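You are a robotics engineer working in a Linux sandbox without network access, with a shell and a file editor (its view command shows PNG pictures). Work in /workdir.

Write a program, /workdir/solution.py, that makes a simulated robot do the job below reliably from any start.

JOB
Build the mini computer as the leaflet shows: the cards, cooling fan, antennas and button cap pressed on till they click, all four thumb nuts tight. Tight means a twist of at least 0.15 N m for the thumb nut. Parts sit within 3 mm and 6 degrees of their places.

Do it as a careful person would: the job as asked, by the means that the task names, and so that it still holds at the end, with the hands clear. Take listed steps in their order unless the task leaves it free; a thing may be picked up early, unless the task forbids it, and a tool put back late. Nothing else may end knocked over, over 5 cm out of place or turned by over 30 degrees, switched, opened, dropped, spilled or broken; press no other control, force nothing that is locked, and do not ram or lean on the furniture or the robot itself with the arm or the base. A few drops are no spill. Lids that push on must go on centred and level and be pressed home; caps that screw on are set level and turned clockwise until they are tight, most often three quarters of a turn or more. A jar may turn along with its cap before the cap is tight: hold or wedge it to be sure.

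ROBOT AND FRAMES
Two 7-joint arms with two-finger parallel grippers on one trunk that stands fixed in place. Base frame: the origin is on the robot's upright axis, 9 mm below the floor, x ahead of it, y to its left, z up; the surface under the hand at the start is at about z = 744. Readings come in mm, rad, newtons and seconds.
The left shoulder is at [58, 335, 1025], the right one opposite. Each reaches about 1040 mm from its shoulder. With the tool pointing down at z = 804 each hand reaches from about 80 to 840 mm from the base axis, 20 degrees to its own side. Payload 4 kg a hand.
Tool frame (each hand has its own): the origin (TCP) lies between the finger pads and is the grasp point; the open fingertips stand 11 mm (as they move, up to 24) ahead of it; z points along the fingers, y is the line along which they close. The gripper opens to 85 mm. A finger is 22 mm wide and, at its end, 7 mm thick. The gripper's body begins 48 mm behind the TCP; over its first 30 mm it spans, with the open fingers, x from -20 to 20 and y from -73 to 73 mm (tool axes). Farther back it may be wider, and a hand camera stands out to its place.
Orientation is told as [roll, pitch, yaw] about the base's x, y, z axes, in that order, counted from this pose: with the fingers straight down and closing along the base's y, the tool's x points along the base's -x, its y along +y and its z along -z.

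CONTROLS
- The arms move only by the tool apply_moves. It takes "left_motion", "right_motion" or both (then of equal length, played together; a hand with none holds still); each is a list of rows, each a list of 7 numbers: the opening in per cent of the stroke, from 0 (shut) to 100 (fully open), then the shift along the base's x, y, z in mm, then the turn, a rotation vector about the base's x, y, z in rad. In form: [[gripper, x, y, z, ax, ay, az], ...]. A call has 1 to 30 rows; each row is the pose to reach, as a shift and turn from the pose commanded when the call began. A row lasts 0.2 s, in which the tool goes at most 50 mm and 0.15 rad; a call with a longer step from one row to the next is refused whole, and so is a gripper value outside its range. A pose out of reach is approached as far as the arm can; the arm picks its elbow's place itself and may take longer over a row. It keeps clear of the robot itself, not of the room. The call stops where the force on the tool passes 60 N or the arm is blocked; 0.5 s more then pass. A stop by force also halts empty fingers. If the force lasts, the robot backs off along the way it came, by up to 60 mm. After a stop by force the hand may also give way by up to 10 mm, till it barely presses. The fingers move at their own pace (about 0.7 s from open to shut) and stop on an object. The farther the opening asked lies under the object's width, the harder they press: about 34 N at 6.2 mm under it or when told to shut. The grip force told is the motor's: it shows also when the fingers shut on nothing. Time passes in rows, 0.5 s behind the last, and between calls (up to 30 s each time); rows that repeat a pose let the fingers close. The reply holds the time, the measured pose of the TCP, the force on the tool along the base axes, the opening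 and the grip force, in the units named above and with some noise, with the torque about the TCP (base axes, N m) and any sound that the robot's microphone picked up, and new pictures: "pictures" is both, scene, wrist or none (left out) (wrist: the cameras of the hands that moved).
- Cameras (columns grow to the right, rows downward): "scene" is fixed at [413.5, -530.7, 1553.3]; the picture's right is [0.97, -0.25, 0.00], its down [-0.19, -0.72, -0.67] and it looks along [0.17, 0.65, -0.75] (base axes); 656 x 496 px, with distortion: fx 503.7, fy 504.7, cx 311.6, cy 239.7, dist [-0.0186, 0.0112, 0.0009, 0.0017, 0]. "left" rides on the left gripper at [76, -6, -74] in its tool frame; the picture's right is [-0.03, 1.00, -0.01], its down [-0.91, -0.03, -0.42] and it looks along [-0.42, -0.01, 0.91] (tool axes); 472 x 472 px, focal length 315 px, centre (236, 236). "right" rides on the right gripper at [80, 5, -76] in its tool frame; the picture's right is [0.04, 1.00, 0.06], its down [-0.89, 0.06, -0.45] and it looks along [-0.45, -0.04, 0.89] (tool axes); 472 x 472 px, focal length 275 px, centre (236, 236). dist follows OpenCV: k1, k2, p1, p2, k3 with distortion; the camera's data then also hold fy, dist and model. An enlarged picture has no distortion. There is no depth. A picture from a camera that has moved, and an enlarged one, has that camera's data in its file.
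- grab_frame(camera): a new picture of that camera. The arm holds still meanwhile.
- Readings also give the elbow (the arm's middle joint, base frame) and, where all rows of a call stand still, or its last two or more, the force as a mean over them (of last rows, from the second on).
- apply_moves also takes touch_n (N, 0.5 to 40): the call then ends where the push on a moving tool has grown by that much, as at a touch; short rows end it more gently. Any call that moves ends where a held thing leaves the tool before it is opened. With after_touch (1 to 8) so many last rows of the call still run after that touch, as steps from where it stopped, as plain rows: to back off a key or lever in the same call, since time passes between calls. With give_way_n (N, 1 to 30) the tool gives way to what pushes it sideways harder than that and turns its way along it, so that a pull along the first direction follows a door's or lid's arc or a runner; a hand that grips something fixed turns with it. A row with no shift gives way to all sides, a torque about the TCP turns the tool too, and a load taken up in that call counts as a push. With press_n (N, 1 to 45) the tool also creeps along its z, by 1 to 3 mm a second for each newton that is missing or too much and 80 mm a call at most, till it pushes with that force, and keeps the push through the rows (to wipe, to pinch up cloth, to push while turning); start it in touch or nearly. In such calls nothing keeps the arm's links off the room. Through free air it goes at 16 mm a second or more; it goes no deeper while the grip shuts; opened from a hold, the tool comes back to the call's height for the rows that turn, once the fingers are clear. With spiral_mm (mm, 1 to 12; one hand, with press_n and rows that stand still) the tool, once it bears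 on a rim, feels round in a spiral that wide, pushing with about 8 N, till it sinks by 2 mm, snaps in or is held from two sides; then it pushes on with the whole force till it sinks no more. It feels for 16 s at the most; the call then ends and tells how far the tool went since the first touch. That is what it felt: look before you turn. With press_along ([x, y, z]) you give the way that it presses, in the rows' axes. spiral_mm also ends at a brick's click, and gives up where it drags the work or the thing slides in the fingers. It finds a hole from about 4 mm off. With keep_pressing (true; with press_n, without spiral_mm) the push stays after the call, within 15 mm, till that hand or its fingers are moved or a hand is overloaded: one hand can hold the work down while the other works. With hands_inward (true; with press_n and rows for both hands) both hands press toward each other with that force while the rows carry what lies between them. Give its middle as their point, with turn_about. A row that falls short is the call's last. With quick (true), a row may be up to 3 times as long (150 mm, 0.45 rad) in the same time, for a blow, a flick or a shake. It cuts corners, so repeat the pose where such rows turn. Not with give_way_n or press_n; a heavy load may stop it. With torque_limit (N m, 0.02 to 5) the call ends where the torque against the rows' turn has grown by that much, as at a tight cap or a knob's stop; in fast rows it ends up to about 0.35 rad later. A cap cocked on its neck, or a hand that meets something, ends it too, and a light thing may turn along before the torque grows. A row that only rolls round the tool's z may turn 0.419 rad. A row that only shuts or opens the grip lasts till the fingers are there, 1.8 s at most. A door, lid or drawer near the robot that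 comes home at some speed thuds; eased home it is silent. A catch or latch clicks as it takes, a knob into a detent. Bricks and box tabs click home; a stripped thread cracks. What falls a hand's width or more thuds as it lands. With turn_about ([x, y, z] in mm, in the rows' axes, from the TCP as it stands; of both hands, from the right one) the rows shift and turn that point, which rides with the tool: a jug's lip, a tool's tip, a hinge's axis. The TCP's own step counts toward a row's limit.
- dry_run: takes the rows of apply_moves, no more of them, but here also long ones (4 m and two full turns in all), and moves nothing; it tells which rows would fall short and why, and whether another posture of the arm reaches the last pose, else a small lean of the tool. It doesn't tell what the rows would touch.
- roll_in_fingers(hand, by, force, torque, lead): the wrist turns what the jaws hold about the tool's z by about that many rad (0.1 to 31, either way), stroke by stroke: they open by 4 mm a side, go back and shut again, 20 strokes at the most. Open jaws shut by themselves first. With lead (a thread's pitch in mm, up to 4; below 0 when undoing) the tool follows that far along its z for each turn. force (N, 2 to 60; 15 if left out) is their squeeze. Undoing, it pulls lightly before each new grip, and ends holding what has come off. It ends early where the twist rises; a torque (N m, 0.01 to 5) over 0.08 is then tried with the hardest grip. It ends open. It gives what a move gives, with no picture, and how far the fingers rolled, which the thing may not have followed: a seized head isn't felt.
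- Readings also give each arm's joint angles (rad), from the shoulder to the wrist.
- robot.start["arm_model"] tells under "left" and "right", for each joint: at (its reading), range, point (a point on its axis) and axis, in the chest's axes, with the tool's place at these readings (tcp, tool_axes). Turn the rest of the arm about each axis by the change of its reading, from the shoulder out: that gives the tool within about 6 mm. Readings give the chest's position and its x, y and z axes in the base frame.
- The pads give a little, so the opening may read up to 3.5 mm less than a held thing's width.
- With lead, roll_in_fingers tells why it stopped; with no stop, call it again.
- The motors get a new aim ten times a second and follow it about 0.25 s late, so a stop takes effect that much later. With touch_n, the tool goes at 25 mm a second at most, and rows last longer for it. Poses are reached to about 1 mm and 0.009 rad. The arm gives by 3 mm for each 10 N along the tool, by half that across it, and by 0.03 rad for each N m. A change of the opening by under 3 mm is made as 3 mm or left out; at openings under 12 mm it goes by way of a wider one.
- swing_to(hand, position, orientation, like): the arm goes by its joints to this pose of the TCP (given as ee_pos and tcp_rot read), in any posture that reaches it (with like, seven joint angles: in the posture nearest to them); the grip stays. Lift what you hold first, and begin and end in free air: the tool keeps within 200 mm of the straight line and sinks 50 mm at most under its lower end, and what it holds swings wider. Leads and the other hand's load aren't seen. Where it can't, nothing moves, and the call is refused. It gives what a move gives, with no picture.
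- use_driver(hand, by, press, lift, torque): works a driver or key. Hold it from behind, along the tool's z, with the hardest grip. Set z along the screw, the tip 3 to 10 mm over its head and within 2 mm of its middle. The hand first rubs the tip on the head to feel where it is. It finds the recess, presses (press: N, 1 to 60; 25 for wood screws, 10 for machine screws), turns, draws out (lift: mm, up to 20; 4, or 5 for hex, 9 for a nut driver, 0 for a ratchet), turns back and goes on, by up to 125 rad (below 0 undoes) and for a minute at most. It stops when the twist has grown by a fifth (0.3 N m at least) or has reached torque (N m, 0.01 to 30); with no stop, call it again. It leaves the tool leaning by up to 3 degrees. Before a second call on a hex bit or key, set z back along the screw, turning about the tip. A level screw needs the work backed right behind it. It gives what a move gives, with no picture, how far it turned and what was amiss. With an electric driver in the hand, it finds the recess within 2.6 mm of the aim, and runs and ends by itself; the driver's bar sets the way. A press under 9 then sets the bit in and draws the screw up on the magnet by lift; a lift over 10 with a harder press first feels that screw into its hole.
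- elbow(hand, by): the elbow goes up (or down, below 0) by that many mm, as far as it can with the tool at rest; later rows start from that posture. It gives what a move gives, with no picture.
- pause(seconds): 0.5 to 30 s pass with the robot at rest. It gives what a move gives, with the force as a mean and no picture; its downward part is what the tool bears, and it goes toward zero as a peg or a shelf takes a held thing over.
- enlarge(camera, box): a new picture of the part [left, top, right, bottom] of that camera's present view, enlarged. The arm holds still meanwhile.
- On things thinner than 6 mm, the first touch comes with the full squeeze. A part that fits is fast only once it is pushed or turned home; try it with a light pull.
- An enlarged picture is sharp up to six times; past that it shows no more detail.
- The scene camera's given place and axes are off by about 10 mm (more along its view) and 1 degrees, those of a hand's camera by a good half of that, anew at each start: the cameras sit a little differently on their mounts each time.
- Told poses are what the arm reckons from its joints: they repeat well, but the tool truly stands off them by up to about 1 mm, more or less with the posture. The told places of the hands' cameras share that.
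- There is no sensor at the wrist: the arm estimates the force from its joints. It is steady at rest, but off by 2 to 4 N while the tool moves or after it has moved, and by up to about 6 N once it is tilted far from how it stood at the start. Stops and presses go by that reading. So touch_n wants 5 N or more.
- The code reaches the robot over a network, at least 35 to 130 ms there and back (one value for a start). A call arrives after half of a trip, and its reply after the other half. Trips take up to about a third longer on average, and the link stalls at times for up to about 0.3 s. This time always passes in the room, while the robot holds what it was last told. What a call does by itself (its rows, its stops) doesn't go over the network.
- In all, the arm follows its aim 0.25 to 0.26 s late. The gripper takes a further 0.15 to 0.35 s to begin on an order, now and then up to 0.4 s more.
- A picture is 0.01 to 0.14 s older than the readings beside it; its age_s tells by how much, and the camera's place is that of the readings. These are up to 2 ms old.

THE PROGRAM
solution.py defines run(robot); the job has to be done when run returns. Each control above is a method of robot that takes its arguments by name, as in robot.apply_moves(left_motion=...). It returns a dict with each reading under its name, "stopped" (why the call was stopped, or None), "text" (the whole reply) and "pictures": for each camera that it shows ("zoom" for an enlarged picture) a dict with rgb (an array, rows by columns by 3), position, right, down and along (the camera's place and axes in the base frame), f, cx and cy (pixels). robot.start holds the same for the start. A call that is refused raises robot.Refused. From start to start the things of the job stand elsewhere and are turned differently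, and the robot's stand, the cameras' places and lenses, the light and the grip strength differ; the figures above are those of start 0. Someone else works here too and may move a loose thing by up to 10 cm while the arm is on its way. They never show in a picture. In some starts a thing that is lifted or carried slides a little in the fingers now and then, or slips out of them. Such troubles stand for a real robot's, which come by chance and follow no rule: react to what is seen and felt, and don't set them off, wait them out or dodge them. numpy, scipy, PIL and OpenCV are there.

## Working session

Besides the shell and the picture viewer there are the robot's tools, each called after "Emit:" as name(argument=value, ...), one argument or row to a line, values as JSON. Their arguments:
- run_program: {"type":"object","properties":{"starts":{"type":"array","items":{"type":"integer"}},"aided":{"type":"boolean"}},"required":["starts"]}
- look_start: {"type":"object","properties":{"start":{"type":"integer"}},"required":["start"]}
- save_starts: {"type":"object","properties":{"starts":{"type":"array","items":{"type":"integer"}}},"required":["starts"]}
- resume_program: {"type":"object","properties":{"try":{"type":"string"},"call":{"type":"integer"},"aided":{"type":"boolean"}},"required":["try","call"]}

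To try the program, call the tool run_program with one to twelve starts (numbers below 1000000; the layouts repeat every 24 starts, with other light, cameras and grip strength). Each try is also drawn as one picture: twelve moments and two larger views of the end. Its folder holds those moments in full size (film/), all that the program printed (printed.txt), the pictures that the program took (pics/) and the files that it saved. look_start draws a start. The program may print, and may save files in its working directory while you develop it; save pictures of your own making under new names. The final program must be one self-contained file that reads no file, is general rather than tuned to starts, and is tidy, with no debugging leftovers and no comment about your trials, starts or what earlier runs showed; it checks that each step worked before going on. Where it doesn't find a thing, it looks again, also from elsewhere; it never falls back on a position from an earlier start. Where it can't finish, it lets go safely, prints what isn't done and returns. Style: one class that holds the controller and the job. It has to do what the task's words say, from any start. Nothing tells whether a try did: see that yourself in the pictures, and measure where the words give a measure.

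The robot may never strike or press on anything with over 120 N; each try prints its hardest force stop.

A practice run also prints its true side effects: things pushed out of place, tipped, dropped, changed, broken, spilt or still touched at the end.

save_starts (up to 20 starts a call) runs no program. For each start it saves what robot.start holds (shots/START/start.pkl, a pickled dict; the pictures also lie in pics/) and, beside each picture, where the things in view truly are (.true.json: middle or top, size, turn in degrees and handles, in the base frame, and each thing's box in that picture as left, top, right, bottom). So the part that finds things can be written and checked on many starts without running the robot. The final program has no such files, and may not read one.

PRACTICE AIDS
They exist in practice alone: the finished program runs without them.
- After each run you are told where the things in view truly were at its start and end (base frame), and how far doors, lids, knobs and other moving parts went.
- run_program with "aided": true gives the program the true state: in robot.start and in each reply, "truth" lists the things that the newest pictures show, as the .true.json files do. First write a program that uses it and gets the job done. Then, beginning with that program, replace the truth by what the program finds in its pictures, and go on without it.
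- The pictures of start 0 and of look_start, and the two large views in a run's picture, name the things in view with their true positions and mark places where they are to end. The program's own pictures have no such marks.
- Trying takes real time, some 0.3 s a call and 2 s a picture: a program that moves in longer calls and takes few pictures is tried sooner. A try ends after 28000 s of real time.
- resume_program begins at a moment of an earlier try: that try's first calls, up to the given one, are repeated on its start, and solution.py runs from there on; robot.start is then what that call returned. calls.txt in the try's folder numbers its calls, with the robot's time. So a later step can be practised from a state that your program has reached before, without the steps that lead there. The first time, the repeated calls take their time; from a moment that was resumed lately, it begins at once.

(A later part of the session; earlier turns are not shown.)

```bash
cd /workdir && cat src/h_job.py
```

```text
    # ------------------------------------------------------------ the steps of the leaflet

    def built(self, *kinds):
        """The part of the computer so far that is of the first of these kinds."""
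        return next(part for kind in kinds for part in self.all(kind) if part.seat)

    def seats(self, step, on=None):
        on = on or self.built(step.on)
        poses = likenesses(on.kind, on.pose) if step is LEAFLET[0] else [on.pose]
        return [seat for pose in poses
                for seat in likenesses(step.kind, pose @ frame(step.place * self.scale, turn(step.yaw * Z)))]

    def suits(self, grasp, step):
        return grasp.tries > 0 and any(self.effort_at(seat, grasp, step.entry) < np.inf for seat in self.seats(step))

    def best_seat(self, hand, step):
        grasp, seats, now = self.held[hand], self.seats(step), self.carried(hand, self.tool(hand)).pose
        costs = [self.effort_at(seat, grasp, step.entry - 8) + 0.05 * norm(turn_of(seat @ inv(now))) for seat in seats]
        if min(costs) == np.inf:
            raise RuntimeError(f"the {step.kind} lies badly in the fingers")
        return seats[np.argmin(costs)]

    def topmost_plate(self):
        return self.built(*reversed(PLATES))

    def lookout(self, hand, seat, mark):
        """A pose near the seat from which the camera sees the mark and the topmost plate, past what the hand holds."""
        grasp, balls, plate = self.held[hand], self.balls(hand), self.topmost_plate()
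        over = moved(seat @ inv(grasp.in_hand), (self.table_z + 100 - seat[2, 3]) * Z)
        points, best = corners(posed(grasp.part, seat)), (np.inf, pulled_in(self.shoulder[hand], moved(over, 80 * Z)))
        ring = [turn(angle * Z) @ X * (20 + radius(grasp.part)) * far for angle in turns(8) for far in (1, 1.5)]
        for up, aside in product((0, 70), [0 * X, *ring]):
            tool = pulled_in(self.shoulder[hand], moved(over, up * Z + aside))
            if self.reaches(hand, tool):
                view, things = self.imagined(hand, tool), [*self.things, self.carried(hand, tool)]
                cost = sum(weight * doubt(view, seen, [other for other in things if other.pose is not seen.pose], points)
                           for weight, seen in ((1, mark), (0.3, plate))) * (1 + norm(up * Z + aside) / 300)
                if cost < best[0] and self.room(hand, tool, balls) > 10:
                    best = (cost, tool)
        self.log("lookout", best[0], (best[1] - over)[:3, 3])  #DEV
        return best[1]

    def check_work(self, hand):
        """Makes sure where the computer stands, if enough of it is in the hand's view."""
        view, plate = self.picture(hand), self.topmost_plate()
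        self.log("doubt", doubt(view, plate, self.beside(plate), corners(plate)))  #DEV
        if doubt(view, plate, self.beside(plate), corners(plate)) < 0.8 and not self.locate([view], plate, 12):
            if self.helping or not self.locate(self.look_round(middle(plate)), plate, 130):
                raise RuntimeError("the computer can't be made out")
            raise RuntimeError("the computer isn't where it was")

    def sight_seat(self, hand, step):
        """Measures the seat, and the hold, from close by."""
        on = self.built(step.on)
        kind = "posts" if step.on == "base plate" and step is not LEAFLET[0] else on.kind
        seat = self.best_seat(hand, step)
        self.travel(hand, self.lookout(hand, seat, thing(kind, on.pose, on.scale)))
        self.check_hold(hand)
        self.check_work(hand)
        if kind in ("posts", "heat sink"):
            view = self.picture(hand, seat[:3, 3] + step.entry * Z, radius(self.held[hand].part) + 15)
            others = [*self.beside(on), self.carried(hand, view.tool)]
            seen = fit([view], thing(kind, on.pose, on.scale), (1, 1, 0, 0, 0, 0.01 * (step.kind in FOLDS)), 1.8, others)
            self.log("mark", kind, (seen.pose - on.pose)[:2, 3], turn_of(seen.pose @ inv(on.pose))[2] * 57.3, seen.quality, len(seen.edge.found))  #DEV
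            if seen.quality > 0.5:
                on.pose = seen.pose
        return self.best_seat(hand, step)

    def press_till_click(self, hand, clicks):
        for force in (22, 35, 41, 45):
            if self.clicks > clicks or self.press(hand, force, give_way_n=2):
                break
            self.log("press", force, self.tool(hand)[:3, 3], self.reading[hand + "_force"])  #DEV
        return self.clicks > clicks

    def feel_home(self, hand, tool, step):
        """Lowers the tool to the pose that seats the part, feeling round where it catches; tells whether it got there."""
        clicks, entry, last = self.clicks, step.entry * self.scale, not self.held[hand].tries
        if not self.feel(hand, moved(tool, (entry + 4) * Z), 3):
            self.feel(hand, moved(tool, -3 * Z), 2 + entry / 50)
        self.log("touch", (self.tool(hand) - tool)[:3, 3], self.reading[hand + "_force"])  #DEV
        for again in (False, True):
            if not self.is_holding(self.held[hand]):  # it may well have dropped into its seat, which the cameras will tell
                return step.fixing != "click"
            if self.clicks == clicks and (again or (self.tool(hand) - tool)[2, 3] > np.clip(entry - 3, 2, 3)):
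                self.press(hand, 10, spiral_mm=4.5 if last else 2.5)
                self.log("spiral", (self.tool(hand) - tool)[:3, 3], self.reading[hand + "_force"])  #DEV
            is_in = (self.tool(hand) - tool)[2, 3] < max(entry - 10, np.clip(entry - 1.5, 2, 4.5)) or self.clicks > clicks
            if step.fixing != "click" or not (is_in or last):
                return is_in
            if self.press_till_click(hand, clicks):
                return True
        return False

    def insert(self, hand, step):
        """Puts the part in the hand on its seat and lets go of it there."""
        grasp, seat = self.held[hand], self.sight_seat(hand, step)
        part, tool = grasp.part, seat @ inv(grasp.in_hand)
        self.travel(hand, moved(tool, (step.entry * self.scale + 12) * Z))
        grasp.tries -= 1
        if not self.feel_home(hand, tool, step):
            raise RuntimeError(f"the {part.kind} doesn't go into its seat")
        if step is LEAFLET[0]:  # the board settles which end of the base plate is which
            self.built(step.on).pose = seat @ frame(-step.place * self.scale)
        part.seat, part.grasp, part.fixed = step, grasp, step.fixing == "click"
        self.let_go(hand, moved(seat, -step.short * self.scale * (step.fixing != "thread") * Z))

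    def fingertips_on(self, hand, point, axes):
        """Sets the shut fingers on a point from above."""
        self.grip(hand, 0)
        tool = touching(point, axes)
        self.travel(hand, moved(tool, 14 * Z))
        if not self.feel(hand, moved(tool, -14 * Z)):
            raise RuntimeError("the fingertips found nothing to press on")
        self.log("fingertips", (self.tool(hand) - tool)[:3, 3], self.reading[hand + "_force"])  #DEV

    def look_at_seat(self, part):
        """How a part that has been put on its seat really lies.  If it isn't there at all, it counts as lost."""
        hand = part.grasp.hand
        views = self.close_ups(hand, part, part.pose @ inv(part.grasp.in_hand))
        if part.kind not in PLATES:
            self.check_work(hand)
        seen = measure(views, part, self.beside(part))
        seen.proud = (middle(seen) - middle(part))[2]
        self.log("seated", part.kind, middle(seen) - middle(part), slant(seen) * 57.3, seen.score, seen.quality, *measure.info)  #DEV
        if merit(seen) < 0.12 or norm((middle(seen) - middle(part))[:2]) > 6:
            self.lose(part)
            raise RuntimeError(f"the {part.kind} isn't on its seat")
        return seen

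    def nudge(self, part, reach):
        """With the fingertips, presses a part till it clicks, or rubs it about lightly so that it sinks off a rim."""
        hand, clicks = part.grasp.hand, self.clicks
        self.fingertips_on(hand, spot(part, crown(part.shape) * Z), (part.pose @ inv(part.grasp.in_hand))[:3, :3])
        if part.seat.fixing == "click":
            part.fixed = self.press_till_click(hand, clicks)
        else:
            here = moved(self.tool(hand), -1.2 * Z)
            self.follow(hand, [here, *(moved(here, turn(k * PI / 4 * Z) @ X * reach) for k in range(10)), here, here])
            self.log("rubbed", (self.tool(hand) - here)[:3, 3], self.reading[hand + "_force"])  #DEV
        self.rise(hand, 70, 20)

    def secure(self, part):
        """Makes sure that a part is down on its seat.  One that stays well above it is to be taken off again."""
        seen, clicking = self.look_at_seat(part), part.seat.fixing == "click"
        for reach in (1.8, 3.0) if part.seat.fixing else ():
            if seen.proud < 7 and not part.fixed and (clicking or seen.proud > 0.9):
                self.nudge(part, reach)
                seen = self.look_at_seat(part)
        if seen.proud > 3 and not part.fixed:
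            part.seat, part.pose = None, seen.pose
        if seen.proud > (0.8 if clicking else 3) and not part.fixed:
            raise RuntimeError(f"the {part.kind} doesn't go home")

    def bracings(self, base, point):
        """Ways for one hand to turn a nut at that point while the other holds the top plate down, well clear of it."""
        shut = hand_balls(0)
        for hand, helper in OTHER.items():
            upright = tool_pose(point, heading(self.shoulder[hand] - point))
            turning = self.arm_balls(hand, upright, TURNING_HAND)
            places = spot(base, BRACING_POINTS) if self.reaches(hand, moved(upright, 50 * Z)) else ()
            for place, tilt, side, yaw in product(places, (0.8, 0.62, 0.45), (0, 0.7, -0.7, 1.4), (0, 1.5, -1.5)):
                away = heading(self.shoulder[helper] - place) - HANDS[helper] * side
                tool = touching(place, tool_pose(place, away + yaw, turn(away * Z) @ Y * tilt)[:3, :3])
                if self.reaches(helper, moved(tool, 20 * Z), 1.3) and self.room(helper, moved(tool, 10 * Z), shut) > 8:
                    cost = 10 * tilt + 4 * abs(side) - min(gap_between(self.arm_balls(helper, tool, shut), turning), 50)
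                    if cost < 0:
                        yield Record(hand=hand, point=place, axes=tool[:3, :3], cost=cost)

    def tighten(self, nut):
        """Turns a nut down its post until it is tight, while the other hand keeps the computer from turning along."""
        grasps = {grasp.hand: grasp for grasp in reversed(self.grasps(nut, holds(nut, (0,))))}
        ways = sorted((way for way in self.bracings(self.built("base plate"), middle(nut)) if way.hand in grasps), key=cost_of)
        if not ways:
            raise RuntimeError("there is no room for both hands at the thumb nut")
        bracing = ways[2 * self.attempt % len(ways)]
        grasp, hand = grasps[bracing.hand], bracing.hand
        self.log("brace", hand, -bracing.cost, bracing.point, yaw_and_lean(frame(axes=bracing.axes)))  #DEV
        self.fingertips_on(OTHER[hand], bracing.point, bracing.axes)
        self.press(OTHER[hand], 14, keep_pressing=True)
        self.helping = OTHER[hand]
        self.reach_round(grasp)
        for _ in range(7):
            reply = self.call("roll_in_fingers", hand=hand, by=20.0, lead=1.0, torque=TIGHT)
            self.log("rolled", (self.tool(hand) @ grasp.in_hand - nut.pose)[:3, 3], self.reading[OTHER[hand] + "_force"])  #DEV
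            if reply["stopped"]:
                break
        self.opening[hand] = self.width(hand)
        self.rise(hand, 60)
        self.dismiss_helper()
        nut.grasp, nut.pose[2, 3] = grasp, self.seats(nut.seat)[0][2, 3] - nut.seat.short * self.scale
        seen = self.look_at_seat(nut)
        if seen.proud > 3:
            nut.pose = seen.pose
        if seen.proud > 3 or not any(word in (reply["stopped"] or "") for word in ("torque asked", "too hard")):
            raise RuntimeError("the thumb nut doesn't get tight")

    def dismiss_helper(self):
        """Takes one of two hands that have worked together away from the other."""
        hand = OTHER[self.helping] if self.held[self.helping] else self.helping
        self.helping = OTHER[hand]
        self.move(hand, self.tool(hand) @ frame(-40 * Z), pace=12)
        self.park(hand)
        self.helping = None

    def is_workable(self, base, spare):
        """Whether the hands can tighten a nut on each post of the base plate, with some way to spare."""
        points = spot(base, [(*post, 85) for post in POSTS])
        sweep = np.array([(*point + up * Z, 108) for point in points for up in (95, 165)])
        return (clearance(sweep, self.all("leaflet") + self.all("walls")) > spare
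                and all(any(self.reaches(hand, tool_pose(point + (spare, 0, 63), PI)) for hand in HANDS) for point in points)
                and all(any(way.cost < -0.85 * spare for way in self.bracings(base, point)) for point in points))

    def place_base(self):
        """The leaflet's first step: the base plate, drawn nearer if its posts are out of reach."""
        for base in self.all("base plate"):
            if base.seat and self.is_workable(base, 12):
                return
            base.seat = None
        if self.holder():
            self.put_aside(self.holder())
        base = self.loose("base plate")[0]
        if not self.is_workable(base, 20):
            goals = (pose for poses in self.free_spots(base, base.pose[:3, :3], base.pose[:3, 3], 12) for pose in poses
                     if self.is_workable(posed(base, pose), 28))
            plan = next(filter(None, (self.plan(base, [goal]) for goal in goals)), None)
            if not plan:
                raise RuntimeError("there is no room for the base plate within reach")
            self.log("base move", (plan.goal - base.pose)[:3, 3], turn_of(plan.goal @ inv(base.pose)), plan.hand, plan.cost)  #DEV
            self.take(plan)
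            self.set_down(plan.hand, plan.goal)
        views, base.seat = self.look_round(middle(base), count=2), True
        if not self.locate(views, base, 130):
            self.lose(base)
            raise RuntimeError("the base plate isn't where it was")

    def holder(self):
        return next((hand for hand in HANDS if self.held[hand]), None)

    def choose(self, step):
        """The grasp that gets a part for the step to its seat, or else into the other hand, or else to lie better."""
        parts = self.loose(step.kind)
        plans = [plan for plan in (self.plan(part, self.seats(step), step.entry) for part in parts) if plan]
        if plans:
            return min(plans, key=cost_of)
        for part in sorted(parts, key=lambda part: len(part.balked)):
            ways = [*holds(part, steps(1.2, 0.15)), *pinches(part)] if len(part.balked) < 5 else []
            grasps, near = self.grasps(part, ways), self.clearing(part)
            self.log("grasps", len(grasps))  #DEV
            for grasp in grasps:
                if self.meeting(grasp, step, near):
                    return grasp
            if place := self.resting_place(grasps, near):
                return place.grasp
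        try:
            self.rake(parts[0])
        finally:
            self.lose(parts[0])
        raise RuntimeError(f"neither hand can take the {step.kind}")

    def fetch(self, step):
        """Gets a part for the step into a hand, in a hold that suits its seat.  Returns that hand."""
        for _ in range(10):
            hand = self.holder()
            if not hand:
                grasp = self.choose(step)
                self.log("plan", grasp.hand, grasp.tries, grasp.cost, grasp.part.pose[:3, 3], *yaw_and_lean(grasp.part.pose @ inv(grasp.in_hand)), grasp.width)  #DEV
                self.take(grasp)
            elif self.suits(self.held[hand], step):
                return hand
            elif taking := self.meeting(self.held[hand], step, self.clearing(None)):
                self.hand_over(taking)
            else:
                self.put_aside(hand)
        raise RuntimeError(f"no hand gets the {step.kind} to its seat")

    def carry_out(self, step):
        if sum(bool(part.seat) for part in self.things) < 2:
            self.place_base()
        if not any(part.seat is step for part in self.things):
            self.insert(self.fetch(step), step)
        part = next(part for part in self.things if part.seat is step)
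        if step.fixing == "thread":
            self.snapshot("tighten")  #DEV
            self.tighten(part)
        elif not part.fixed:
            self.secure(part)
        part.fixed = True

    def to_do(self):
        return [step for step in LEAFLET if not any(part.seat is step and part.fixed for part in self.things)]

    def recover(self):
        """Notes what has slipped out of the hands and brings them into free air."""
        for hand, grasp in self.held.items():
            if grasp and not self.is_holding(grasp):
                self.lose(self.carried(hand, self.tool(hand)))
                self.held[hand] = None
        for hand in HANDS:
            by = max(self.table_z + 170 - self.tool(hand)[2, 3], 45 * bool(self.helping))
            if hand != self.helping and by > 10:
                self.rise(hand, by)
        if self.helping:
            self.dismiss_helper()

    def insist(self, action, *arguments):
        """Does something, and again after tidying up if it goes wrong."""
        for self.attempt in range(ATTEMPTS):
            try:
                if self.attempt:
                    self.recover()
                    self.snapshot("again")  #DEV
                return action(*arguments)
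            except RuntimeError as trouble:
                self.log("TROUBLE", trouble)  #DEV
                print(f"Setback: {trouble}.")
        raise RuntimeError(f"{ATTEMPTS} attempts have failed")

    def build(self):
        try:
            self.insist(self.survey)
            for _ in range(2 * len(LEAFLET)):
                for step in self.to_do()[:1]:
                    self.done = [s is step for s in LEAFLET].index(True); self.snapshot(step.kind)  #DEV
                    self.insist(self.carry_out, step)
        except RuntimeError as trouble:
            print(f"Stopped: {trouble}.")
        undone = ", ".join(step.kind for step in self.to_do())
        print(f"Not done: {undone}." if undone else "The computer is built.")
        try:
            self.insist(self.withdraw)
        except RuntimeError:
            print("The hands stay where they are.")

    def withdraw(self):
        """Sets down what the hands still hold and takes them clear of the work."""
        self.recover()
        if self.holder():
            self.put_aside(self.holder())
        for hand in HANDS:
            self.park(hand)
```

```bash
cd /workdir && cat src/e_control.py src/d_arm.py
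```

```text
# ---------------------------------------------------------------- the controller and the job

class ComputerBuilder:
    """Holds the robot, what is known of the table, and the steps of the leaflet.

    A step that goes wrong raises RuntimeError; the job then tidies up and tries that step again."""

    def __init__(self, robot):
        self.robot = robot
        self.reading = robot.start
        self.arm = {hand: arm_model(robot.start, hand) for hand in HANDS}
        self.shoulder, self.mount, self.focal = {}, {}, {}
        for hand in HANDS:
            picture = robot.start["pictures"][hand]
            self.shoulder[hand] = self.arm[hand].points[1]
            self.mount[hand] = inv(self.tool(hand)) @ self.told_place(picture)
            self.focal[hand] = picture["f"]
        self.side = robot.start["pictures"]["left"]["rgb"].shape[0]
        self.correction = {hand: np.eye(4) for hand in HANDS}  # from the told camera frame to the true one
        self.opening = {hand: WIDE_OPEN for hand in HANDS}
        self.held = {hand: None for hand in HANDS}  # each hand's grasp: the part, its pose in the hand, its width
        self.helping = None  # the hand that stays by the work while the other one moves
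        self.things = []  # all that stands in the room, without what the hands hold
        self.rest = {"left": tool_pose((400, 330, 1040), PI), "right": tool_pose((350, -560, 1040), PI - 0.5)}
        self.table = None
        self.table_z, self.scale = 736.0, 0.97
        self.lost = []  # parts that aren't where they were last seen
        self.clicks = 0
        self.attempt = 0  # how often the present step has gone wrong
        self.pushing = {hand: False for hand in HANDS}

    # ------------------------------------------------------------ moving

    def call(self, control, **arguments):
        try:
            reply = getattr(self.robot, control)(**arguments)
        except self.robot.Refused as refusal:
            raise RuntimeError(f"{control} was refused: {refusal}") from refusal
        if "left_ee_pos" in reply:
            self.reading = reply
        sounds = " ".join(line for line in reply["text"].split("\n") if line.startswith("heard"))
        self.clicks += "snap" in sounds
        if "pop" in sounds:  # a push fit has come apart: those within the hands' reach have to be checked again
            for part in self.things:
                if part.fixed and part.seat.fixing == "click" and middle(part)[2] > self.topmost_plate().pose[2, 3]:
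                    part.fixed = False
        self.trace(control, arguments, reply)  #DEV
        return reply

    def tool(self, hand):
        axes = Rotation.from_euler("xyz", self.reading[hand + "_tcp_rot"]).as_matrix()
        return frame(self.reading[hand + "_ee_pos"], axes @ FINGERS_DOWN)

    def width(self, hand):
        return self.reading[hand + "_grip_width"]

    def way(self, hand, goals, pace):
        """Poses that lead from the tool through the goals, turning the way round that the wrist allows."""
        here, poses = self.tool(hand), []
        yaw, lean = yaw_and_lean(here)
        about = posture(self.shoulder[hand], here).azimuth + PI - HANDS[hand] * self.reading[hand + "_joint angles"][6]
        yaw = about + wrap(yaw - about)
        for goal in goals:
            goal_yaw, goal_lean = yaw_and_lean(goal)
            stand = posture(self.shoulder[hand], goal)
            about = yaw if norm(goal - here) < 60 and abs(wrap(goal_yaw - yaw)) < 0.3 else stand.azimuth + PI - stand.roll
            goal_yaw = about + wrap(goal_yaw - about)
            count = int(np.ceil(max(norm(goal[:3, 3] - here[:3, 3]) / pace, 0.5,
                                    np.hypot(goal_yaw - yaw, 1.3 * norm(goal_lean - lean)) / min(0.13, pace / 200))))
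            for t in np.arange(1, count + 1) / count:
                pose = tool_pose(here[:3, 3] + t * (goal - here)[:3, 3], yaw + t * (goal_yaw - yaw),
                                 lean + t * (goal_lean - lean))
                poses.append(pulled_in(self.shoulder[hand], pose, STRETCH + 3))
            here, yaw, lean = goal, goal_yaw, goal_lean
        return poses

    def follow(self, hand, poses, **options):
        """Runs through the poses.  Returns why the robot stopped early, or None."""
        if "press_n" not in options:
            self.ease(hand)
        origin = self.tool(hand)
        for first in range(0, len(poses), 24):
            rows = [[float(np.clip(self.opening[hand] / WIDE_OPEN * 100, 0, 100)),
                     *(pose - origin)[:3, 3].tolist(), *turn_of(pose @ inv(origin)).tolist()]
                    for pose in poses[first:first + 24]]
            stopped = self.call("apply_moves", **{hand + "_motion": rows}, **options)["stopped"]
            if stopped:
                return stopped
            origin = poses[first + len(rows) - 1]
        return None

    def press(self, hand, force, poses=None, **options):
        stopped = self.follow(hand, poses or [self.tool(hand)] * 7, press_n=force, press_along=[0, 0, -1], **options)
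        self.pushing[hand] = min(force, norm(self.reading[hand + "_force"])) > 4
        return stopped

    def ease(self, hand):
        """Ends a press, after which the arm would go on aiming far under the surface."""
        if self.pushing[hand]:
            self.press(hand, 3, give_way_n=1.5)

    def move(self, hand, *goals, pace=45.0):
        stopped = self.follow(hand, self.way(hand, [goal for goal in goals for _ in range(2)] + [goals[-1]] * 2, pace))
        if stopped:
            raise RuntimeError(stopped)

    def feel(self, hand, goal, pace=2.0, along=-Z):
        """Goes to a pose on the line that leads to it along a direction; tells whether the tool met something."""
        length = (goal - self.tool(hand))[:3, 3] @ along
        line = [moved(goal, -rest * along) for rest in np.linspace(length, 0, 2 + int(abs(length) / pace))]
        touched = bool(self.follow(hand, self.way(hand, line[:1], 8)[:-1] + line, touch_n=7))
        if not touched and not self.is_at(hand, goal, 8):
            raise RuntimeError("the arm falls short")
        return touched

    def is_at(self, hand, goal, within=5):
        return norm((self.tool(hand) - goal)[:3, 3]) < within and norm(turn_of(self.tool(hand) @ inv(goal))) < 0.05

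    def grip(self, hand, opening):
        if abs(opening - self.opening[hand]) > 0.5:
            self.ease(hand)
            self.opening[hand] = opening
            self.follow(hand, [self.tool(hand)] * 2)

    def is_holding(self, grasp):
        """Whether the fingers press on something of the grasp's width."""
        return (max(grasp.width - 4, grasp.width / 2.5) < self.width(grasp.hand) < grasp.width + 3.5
                and self.reading[grasp.hand + "_finger_force"] > 5)

    def carried(self, hand, tool):
        """What the hand holds, as it lies when the tool is at that pose."""
        return posed(self.held[hand].part, tool @ self.held[hand].in_hand)

    def balls(self, hand):
        load = part_balls(self.carried(hand, np.eye(4))) if self.held[hand] else np.empty((0, 4))
        return np.r_[hand_balls(self.width(hand)), load]

    def arm_balls(self, hand, tool, balls):
        """Balls that ride on the tool, and more that fill the forearm, in the base frame."""
        arm = posture(self.shoulder[hand], tool)
        return np.r_[placed_balls(tool, balls), np.linspace((*arm.wrist, 50), (*arm.elbow, 50), 6)]

    def room(self, hand, tool, balls, without=None):
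        """The gap between balls that ride on the tool and the table, the things on it and the other hand."""
        balls, other, things = placed_balls(tool, balls), OTHER[hand], self.beside(without)
        gap = (balls[:, 2] - balls[:, 3]).min() - self.table_z
        if self.helping == other:
            gap = min(gap, gap_between(balls, self.arm_balls(other, self.tool(other), self.balls(other))))
        else:
            things.append(thing("parked hand", frame(self.rest[other][:3, 3]), 1.0))
        return min(gap, clearance(balls, things))

    def reaches(self, hand, tool, swing=1.1):
        arm = posture(self.shoulder[hand], tool)
        return (330 < arm.stretch < STRETCH + 0.1 and 0.25 < arm.bend < 1.96 and abs(arm.roll) < 2.4 and arm.swing < swing
                and all(norm((arm.wrist - shoulder)[:2]) > 190 for shoulder in self.shoulder.values()))

    def is_contorted(self, hand):
        """Whether the shoulder or the wrist has turned over, as it can in passing its straight position."""
        angles = self.reading[hand + "_joint angles"]
        return max(abs(angles[2]), abs(angles[4])) > 2.0

    def park(self, hand):
        if norm((self.tool(hand) - self.rest[hand])[:3, 3]) > 30:
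            self.glide(hand, self.rest[hand])
        if self.is_contorted(hand):
            self.call("swing_to", hand=hand, position=list(self.reading[hand + "_ee_pos"]),
                      orientation=list(self.reading[hand + "_tcp_rot"]), like=EASY_POSTURE)
            self.log("SWUNG", self.reading[hand + "_joint angles"])  #DEV

    def travel(self, hand, goal):
        """Goes to a pose, once the other hand is out of the way."""
        if self.helping != OTHER[hand]:
            self.park(OTHER[hand])
        if self.is_contorted(hand):
            self.park(hand)
        self.glide(hand, goal)

    def endurance(self, hand, poses):
        """How many of the poses the arm follows within its limits, with its wrist bent and its elbow off the walls."""
        arm = self.arm[hand]
        angles, elbows = rehearse(arm, np.array(self.reading[hand + "_joint angles"]), poses)
        margins = np.c_[(arm.limits - 0.03 - abs(angles))[:, 3:],
                        [clearance(np.array([(*elbow, 120)]), self.all("walls")) / 300 for elbow in elbows]]
        if not self.is_contorted(hand):
            margins = np.c_[margins, angles[:, 5] - 0.1, 2.0 - abs(angles[:, [2, 4]])]
        return (margins[1:] > np.minimum(margins[0], 0) - 0.01).all(1).cumprod().sum()

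    def route(self, hand, goal, in_one_go=True):
        """The corners of the lowest way to a pose that is clear, or None."""
        here, shoulder, balls = self.tool(hand), self.shoulder[hand], self.balls(hand)
        ends = [(pose[:2, 3], self.room(hand, pose, balls) - 1) for pose in (here, goal)]
        best = (-np.inf, None)
        for height, by_hub in ((0, 0), (130, 0), (160, 0), (190, 0), (270, 0), (190, 1), (300, 1)):
            up, over = (pulled_in(shoulder, moved(pose, max(0, self.table_z + height - pose[2, 3]) * Z))
                        for pose in (here, goal))
            goals = [up, *[tool_pose((520, 170 * HANDS[hand], self.table_z + height), PI)] * by_hub, over, goal]
            goals = [pose for pose, last in zip(goals, [here, *goals]) if norm(pose - last) > 0.01] or [goal]
            poses = self.way(hand, goals, 16)
            gaps = np.array([self.room(hand, pose, balls) for pose in poses])
            wanted = np.array([min(25, *(gap + norm(pose[:2, 3] - end) / 4 for end, gap in ends)) for pose in poses])
            if (gaps >= np.minimum(wanted, 3)).all() and min(gaps - wanted) > best[0] + 1 \
                    and self.endurance(hand, poses) >= (len(poses) if in_one_go else 5):
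                best = (min(gaps - wanted), goals)
            if best[0] >= 0:
                break
        if best[0] < -8: self.log("tight way", best[0])  #DEV
        return best[1]

    def glide(self, hand, goal):
        """Goes to a pose by a clear way; in stages, with the elbow raised after each, if the arm needs that."""
        for stage in range(6):
            if route := self.route(hand, goal):
                break
            if route := stage and self.route(hand, goal, in_one_go=False):
                poses = self.way(hand, route, 16)
                self.log("stage", self.endurance(hand, poses), len(poses))  #DEV
                if stopped := self.follow(hand, poses[:2 * self.endurance(hand, poses) // 3]):
                    raise RuntimeError(stopped)
            self.call("elbow", hand=hand, by=150)
        else:
            raise RuntimeError("there is no clear way for the hand")
        self.move(hand, *route, pace=24 if self.held[hand] else 45)
        if norm(self.reading[hand + "_elbow"] - posture(self.shoulder[hand], self.tool(hand)).elbow) > 90:
            self.call("elbow", hand=hand, by=150)
        if not self.is_at(hand, goal):
            self.log("short of goal", (self.tool(hand) - goal)[:3, 3], turn_of(self.tool(hand) @ inv(goal)))  #DEV
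            self.move(hand, goal)
        if not self.is_at(hand, goal):
            raise RuntimeError("the arm falls short")

    # ------------------------------------------------------------ taking pictures

    @staticmethod
    def told_place(picture):
        axes = np.column_stack([picture["right"], picture["down"], picture["along"]])
        return frame(picture["position"], Rotation.from_matrix(axes).as_matrix())

    def picture(self, hand, point=None, half=0.0):
        """A picture from a hand's camera; with a point, enlarged to show `half` mm on each side of it."""
        box = None
        if point is not None:
            local = at(inv(self.tool(hand) @ self.mount[hand] @ self.correction[hand]), point)
            span = int(max(self.side / 12, half * self.focal[hand] / max(local[2], 1)))
            if span < 0.48 * self.side:
                centre = np.clip(self.side / 2 + self.focal[hand] * local[:2] / local[2], span, self.side - span)
                box = [int(c) + s for s in (-span, span) for c in centre]
        picture = (self.call("enlarge", camera=hand, box=box)["pictures"]["zoom"] if box
                   else self.call("grab_frame", camera=hand)["pictures"][hand])
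        told, tool = self.told_place(picture), self.tool(hand)
        view = Record(hand=hand, rgb=np.ascontiguousarray(picture["rgb"], np.uint8), f=picture["f"],
                      centre=np.array([picture["cx"], picture["cy"]]), told=told, pose=told @ self.correction[hand],
                      tool=tool, blockers=[fingers(tool, self.width(hand))], cache={})
        if self.held[hand] and point is None:
            view.blockers.append(self.carried(hand, tool))
        if self.helping == OTHER[hand]:
            view.blockers.append(fingers(self.tool(self.helping), self.width(self.helping)))
        self.keep(view)  #DEV
        return view

    def imagined(self, hand, tool):
        """The picture's geometry if the tool were at that pose."""
        return Record(rgb=np.empty((self.side, self.side, 0)), f=self.focal[hand], centre=np.full(2, self.side / 2),
                      pose=tool @ self.mount[hand] @ self.correction[hand], blockers=[fingers(tool, self.width(hand))])

    def aimed(self, hand, point, eye, yaw):
        """The tool pose at which the camera looks at a point from the eye, or from as near to it as the arm gets."""
        camera, shoulder = self.mount[hand] @ self.correction[hand], self.shoulder[hand]
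        upright = tool_pose(eye, heading(point - shoulder) + PI + yaw)
        sight = upright[:3, :3] @ camera[:3, :3] @ unit(np.array([0, -0.15, 1]))
        for _ in range(12):
            tool = moved(upright, twist=turn_between(sight, point - eye))
            tool[:3, 3] = eye - tool[:3, :3] @ camera[:3, 3]
            tool = pulled_in(shoulder, tool, 690)
            eye = at(tool, camera[:3, 3])
        return tool

# ---------------------------------------------------------------- the arms' reach and outline

HANDS = {"left": 1, "right": -1}
UPPER_ARM, FOREARM, WRIST_TO_TCP = 420.8, 314.4, 309.5
STRETCH = 731  # the farthest that a wrist is sent from its shoulder
WIDE_OPEN = 85
SLACK, RELEASE = 9, 5  # how much wider than a part the fingers open to take it and to let it go
EASY_POSTURE = [0, 0.3, 0, 1.7, 0, 1.3, 0]
OTHER = {"left": "right", "right": "left"}
TURNING_HAND = np.array([(0, 0, -z, r) for z, r in ((0, 35), (50, 75), (95, 108), (150, 98), (210, 50), (260, 50))])


def tool_pose(position, yaw, lean=(0, 0, 0)):
    """A tool that points down, turned by yaw and then tipped by the level rotation vector lean."""
    return frame(position, turn(lean) @ turn(yaw * Z) @ FINGERS_DOWN)


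def yaw_and_lean(tool):
    lean = turn_between(-Z, tool[:3, 2])
    return heading(turn(-lean) @ -tool[:3, 0]), lean


def way_in(tool):
    """The steepest direction along which the open fingers can come round a thing."""
    return unit(tool[2, 1] * tool[:3, 1] - Z)


def posture(shoulder, tool):
    """How an arm with its elbow up stands at a tool pose: its stretch, the wrist's bend, swing and roll."""
    wrist = at(tool, -WRIST_TO_TCP * Z)
    stretch = norm(wrist - shoulder)
    ahead = (wrist - shoulder) / stretch
    side = unit(np.cross(Z, ahead))
    run = min((stretch ** 2 + UPPER_ARM ** 2 - FOREARM ** 2) / (2 * stretch), UPPER_ARM)
    elbow = shoulder + run * ahead + np.sqrt(UPPER_ARM ** 2 - run ** 2) * np.cross(ahead, side)
    forearm = unit(wrist - elbow)
    hinge = unit(np.cross(forearm, tool[:3, 2]))
    return Record(wrist=wrist, elbow=elbow, stretch=stretch, azimuth=heading(ahead), hinge=hinge,
                  bend=np.arccos(np.clip(forearm @ tool[:3, 2], -1, 1)), swing=np.arccos(np.clip(hinge @ side, -1, 1)),
                  roll=np.arctan2(-hinge @ tool[:3, 0], -hinge @ tool[:3, 1]))


def arm_model(start, hand):
    model, chest = start["arm_model"][hand], start["chest position"]
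    axes = Rotation.from_matrix(np.transpose(model["tool_axes"])).as_matrix()
    return Record(points=np.add(model["point"], chest), axes=np.array(model["axis"]), angles=np.array(model["at"]),
                  limits=np.array(model["range"])[:, 1], tool=frame(np.add(model["tcp"], chest), axes))


def rehearse(arm, angles, poses):
    """The joint angles and the elbow's places of an arm that follows the poses with the least turning of its joints."""
    history, elbows = [], []
    for goal in [*poses, poses[-1]]:
        pose, points, axes = np.eye(4), [], []
        for point, axis, twist in zip(arm.points, arm.axes, turn(arm.axes * (angles - arm.angles)[:, None])):
            points.append(at(pose, point))
            axes.append(pose[:3, :3] @ axis)
            pose = pose @ frame(point - twist @ point, twist)
        history.append(angles)
        elbows.append(points[3])
        tool = pose @ arm.tool
        jacobian = np.c_[np.cross(axes, tool[:3, 3] - points) / 1000, axes]
        miss = np.r_[(goal - tool)[:3, 3] / 1000, turn_of(goal @ inv(tool))]
        angles = angles + jacobian @ np.linalg.solve(jacobian.T @ jacobian + 0.001 * np.eye(6), miss)
    return np.array(history), np.array(elbows)


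def pulled_in(shoulder, tool, stretch=STRETCH):
    """The pose, shifted level toward the shoulder and tipped upright as far as it has to be for the arm to reach it."""
    arm = at(tool, -WRIST_TO_TCP * Z) - shoulder
    excess = norm(arm[:2]) - np.sqrt(max(stretch ** 2 - arm[2] ** 2, 0))
    tool = moved(tool, -max(excess, 0) * unit(arm * (1, 1, 0)))
    stand = posture(shoulder, tool)
    return moved(tool, twist=min(2.0 - stand.bend, 0) * stand.hinge / 2)


def hand_balls(opening):
    """Balls (x, y, z, radius) in the tool frame that fill the fingers, the gripper, its cameras and the wrist."""
    tip, side = tip_ahead(opening), opening / 2
    finger = [(x, side + 3.7, tip - z, 4) for x in (-7.5, -2.5, 2.5, 7.5) for z in (3.8, 9, 15, 21, 27, 33)]
    finger += [(x, side + 9, tip - z, 5) for x in (-3, 3) for z in (11, 19, 27, 35)]
    finger += [(x, side + y, tip - z, 9) for x in (-7, 7) for y, z in ((6, 44), (16, 45), (25, 51))]
    finger += [(x, (1 - t) * (side + 24) + t * (54 + side / 10), tip - 52 - t * (30 + side / 2), 11)
               for x in (-9, 9) for t in (0.33, 0.67, 1)]
    finger += [(x, side / 2 + 9, tip - z, 12) for x in (-9, 9) for z in (54, 68)]
    finger += [(0, 18, -68, 21), (0, 22, -92, 22), (62, 28, -153, 25)]
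    body = [(80, 0, -94, 25), (52, 0, -112, 14), (-42, 0, -96, 22), (-42, 0, -114, 22), (62, 0, -153, 25)]
    body += [(0, 0, z, 46) for z in (-125, -160, -200, -240, -280, -315)]
    finger = np.array(finger)
    return np.r_[finger, finger * (1, -1, 1, 1), body]


def part_balls(part):
    """Balls in the base frame that mark the outline of a part."""
    points = [centre + half * corner for centre, half in zip(part.shape.centres, part.shape.halves)
              for corner in product(*(np.linspace(-1, 1, 1 + int(np.ceil(h / 6))) for h in half))]
    points = np.array(points)
    if part.shape.rounds.all():
        points[:, :2] = unit(points[:, :2]) * abs(points[:, :2]).max(1, keepdims=True)
    return np.c_[spot(part, points), np.zeros(len(points))]


def bottom(part):
    return part_balls(part)[:, 2].min()


def placed_balls(pose, balls):
    return np.c_[at(pose, balls[:, :3]), balls[:, 3]]


def distances(part, points):
    """Signed distances of points from a part's surface."""
    offset = abs(at(inv(part.pose), points)[:, None] / part.scale - part.shape.centres)
    beyond = offset - part.shape.halves
    rounds = part.shape.rounds
    beyond[:, rounds, 0] = norm(offset[:, rounds, :2], axis=2) - part.shape.halves[rounds, 0]
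    beyond[:, rounds, 1] = -1e3
    return (norm(np.maximum(beyond, 0), axis=2) + np.minimum(beyond.max(2), 0)).min(1) * part.scale


def clearance(balls, things, enough=40.0):
    least = enough
    for other in things:
        near = norm(balls[:, :3] - middle(other), axis=1) - balls[:, 3] < radius(other) + least
        if near.any():
            least = min(least, (distances(other, balls[near, :3]) - balls[near, 3]).min())
    return least


def gap_between(balls, more):
    return (cdist(balls[:, :3], more[:, :3]) - balls[:, 3:] - more[:, 3]).min()


# ---------------------------------------------------------------- holds and seats

# Where the fingers take a part: x, y, height of the fingertips, width, direction of closing.  The best comes first.
HOLDS = {
    "base plate": [(x, y, 40, 5.7, heading((x, y))) for x, y in POSTS],
    "main board": [(SOCKET, 56, 4.5, 21.5, PI / 2), (SOCKET, 56, 4.5, 51.5, 0), (49, 0, 3.2, 32.3, 0)],
    "top plate": [(SOCKET, 0, 5.5, 50, 0), (SOCKET + 8, 0, 5.5, 54, PI / 2)],
    "processor": [(0, 0, -1.5, 34, 0), (0, 0, 0.1, 34, 0)],
    **{kind: [(0, 0, 14, 4.8, 0)] for kind in CARDS},
    "heat sink": [(0, 0, 7, 50, 0)], "cooling fan": [(0, 0, 2.5, 49.8, 0)],
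    "spacer": [(0, 0, 24, 14, 0), (0, 0, 35, 14, 0)], "thumb nut": [(0, 0, 2.5, 22.1, 0)],
    "antenna": [(0, 0, 32, 9, 0)], "button cap": [(0, 0, 2.5, 17.9, 0)],
}


def leaflet_step(kind, on, place, entry, fixing=None, yaw=0.0, short=0.0):
    """A part's seat on another one.  It is let go `short` above the seat, `entry` below where it meets its guide."""
    return Record(kind=kind, on=on, place=np.add(place, short * Z), entry=entry, fixing=fixing, yaw=yaw, short=short)


LEAFLET = [
    leaflet_step("main board", "base plate", (0, 0, 18.2), 63),
    leaflet_step("processor", "main board", (SOCKET, 0, 3), 3, "settle", short=3.8),
    *(leaflet_step("memory stick", "main board", (x, 0, 2.5), 6, "click") for x in (37, 61)),
    leaflet_step("network card", "main board", (SOCKET, -51, 2.5), 6, "click", PI / 2),
    leaflet_step("storage card", "main board", (-64, 0, 2.5), 6, "click"),
    leaflet_step("heat sink", "main board", (SOCKET, 0, 8.2), 5, "settle"),
    leaflet_step("cooling fan", "heat sink", (0, 0, 20), 6, "click"),
    *(leaflet_step("spacer", "base plate", (*post, 20), 61) for post in POSTS),
    leaflet_step("top plate", "base plate", (0, 0, 66), 15),
    *(leaflet_step("thumb nut", "base plate", (*POSTS[k], 69), 5, "thread", short=7) for k in (0, 2, 1, 3)),
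    leaflet_step("button cap", "top plate", (*STEM, 3), 6, "click"),
    *(leaflet_step("antenna", "top plate", (*stud, 3), 8, "click") for stud in STUDS),
]
ATTEMPTS = 12
TIGHT = 0.3  # N m; twice what is asked for, since the wrist's reading of it is rough
BRACING_POINTS = [(0, -56, 69), (0, 56, 69), *product((-75, 75), (-28, 0, 28), [69])]  # on the top plate, from the base plate


def turns(count):
    return 2 * PI * np.arange(count) / count


def holds(part, tilts):
    """Poses of the tool for the holds in which a part goes into its seat, tilted about the closing line.

    Each comes with its width, its cost and how often it may be tried at the seat."""
    for tilt, flip, (rank, (x, y, z, width, direction)) in product(
            tilts, turns(max(FOLDS.get(part.kind, 24), 2)), enumerate(HOLDS[part.kind])):
        closing, width = turn((direction + flip) * Z) @ X, width * part.scale
        pad = part.scale * np.array([x, y, z]) + 11 * (np.cos(tilt) + abs(np.sin(tilt))) * Z
        tool = part.pose @ tool_pose(pad, direction + flip - PI / 2, tilt * closing) @ frame((11 - tip_ahead(width)) * Z)
        yield Record(tool=tool, width=width, cost=3 * tilt ** 2 + 0.6 * rank * (part.kind != "base plate"), tries=2)


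def pinches(part):
    """Poses of the tool for pinching a part by its first piece, whatever way it lies."""
    axes, half, is_round = part.pose[:3, :3], part.shape.halves[0] * part.scale, part.shape.rounds[0]
    centre, first = spot(part, part.shape.centres[0]), heading(axes[2]) + PI / 2 if is_round else 0
    deepest = np.clip(norm(axes[2] * half) - 1, 2.1, 11)
    for line in (Z, -Z, *(turn((first + angle) * Z) @ X for angle in turns(12 if is_round else 4))):
        closing, width = axes @ line, 2 * norm(line * half)
        if abs(closing[2]) > 0.45 or not 8 < width < WIDE_OPEN - SLACK:
            continue
        upright = tool_pose(centre, heading(closing) - PI / 2, turn_between(closing * (1, 1, 0), closing))
        length, _, height = norm(upright[:3, :3].T @ axes * half, axis=1)
        flank = at(upright, np.outer(steps(length, 1), X) if length > 3 else np.outer(steps(height, 1), Z))
        for tilt, aside, share in product(steps(1.05, PI / 12), steps(1, 1 / 4) * (length + 3), (1, 0.5)):
            shift = (aside, 0, share * deepest - 11 * abs(np.sin(tilt)))
            tool = upright @ frame(shift, turn(tilt * Y)) @ frame(-tip_ahead(width) * Z)
            x, _, z = at(inv(tool), flank).T
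            contact = ((abs(x) < 11) & (z < tip_ahead(width) - 0.5)).sum()
            if contact > 4:
                yield Record(tool=tool, width=width, cost=3 * tilt ** 2 + 2 / share + 25 / contact + abs(aside) / 50, tries=0)


def touching(point, axes):
    """The tool's pose at which the lowest edge of the shut fingertips is on a point."""
    tips = np.array([(10 * i, 6 * j, tip_ahead(0)) for i, j in SIGNS]) @ axes.T
    return frame(point - tips[tips[:, 2] < tips[:, 2].min() + 0.8].mean(0), axes)


def attitudes(grasp):
    """The ways up in which a grasp lets its part be set down, with their costs: best upright, else on its side."""
    part, back = posed(grasp.part, np.eye(4)), -grasp.in_hand[2, :3]
    half, hand = part.shape.halves[0], placed_balls(inv(grasp.in_hand), hand_balls(grasp.width))
    for up in (Z, -Z, *([unit(back * (1, 1, 0))] if part.shape.rounds[0] else [X, -X, Y, -Y])):
        lean, topples = np.arccos(np.clip(back @ up, -1, 1)), norm(up * half) > 4.5 * half.min()
        beyond = max(min(part_balls(part)[:, :3] @ up) - min(hand[:, :3] @ up - hand[:, 3]) - 2, 0)  # of the fingers
        if lean < 1.25 and abs(grasp.in_hand[1, :3] @ up) < 0.3 and beyond < 12:
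            upright = abs(up[2]) if part.kind in ENDS_ALIKE else up[2]
            yield Record(grasp=grasp, axes=turn(turn_between(up, Z)), height=beyond,
                         cost=grasp.cost + 3 * lean ** 2 - 15 * upright + 50 * topples + 30 * (beyond > 0) + beyond)


def cost_of(option):
    return option.cost


def likenesses(kind, pose):
    """The poses in which a part looks and fits the same."""
    return [pose @ frame(axes=turn(angle * Z)) for angle in turns(FOLDS.get(kind, 12))]
```

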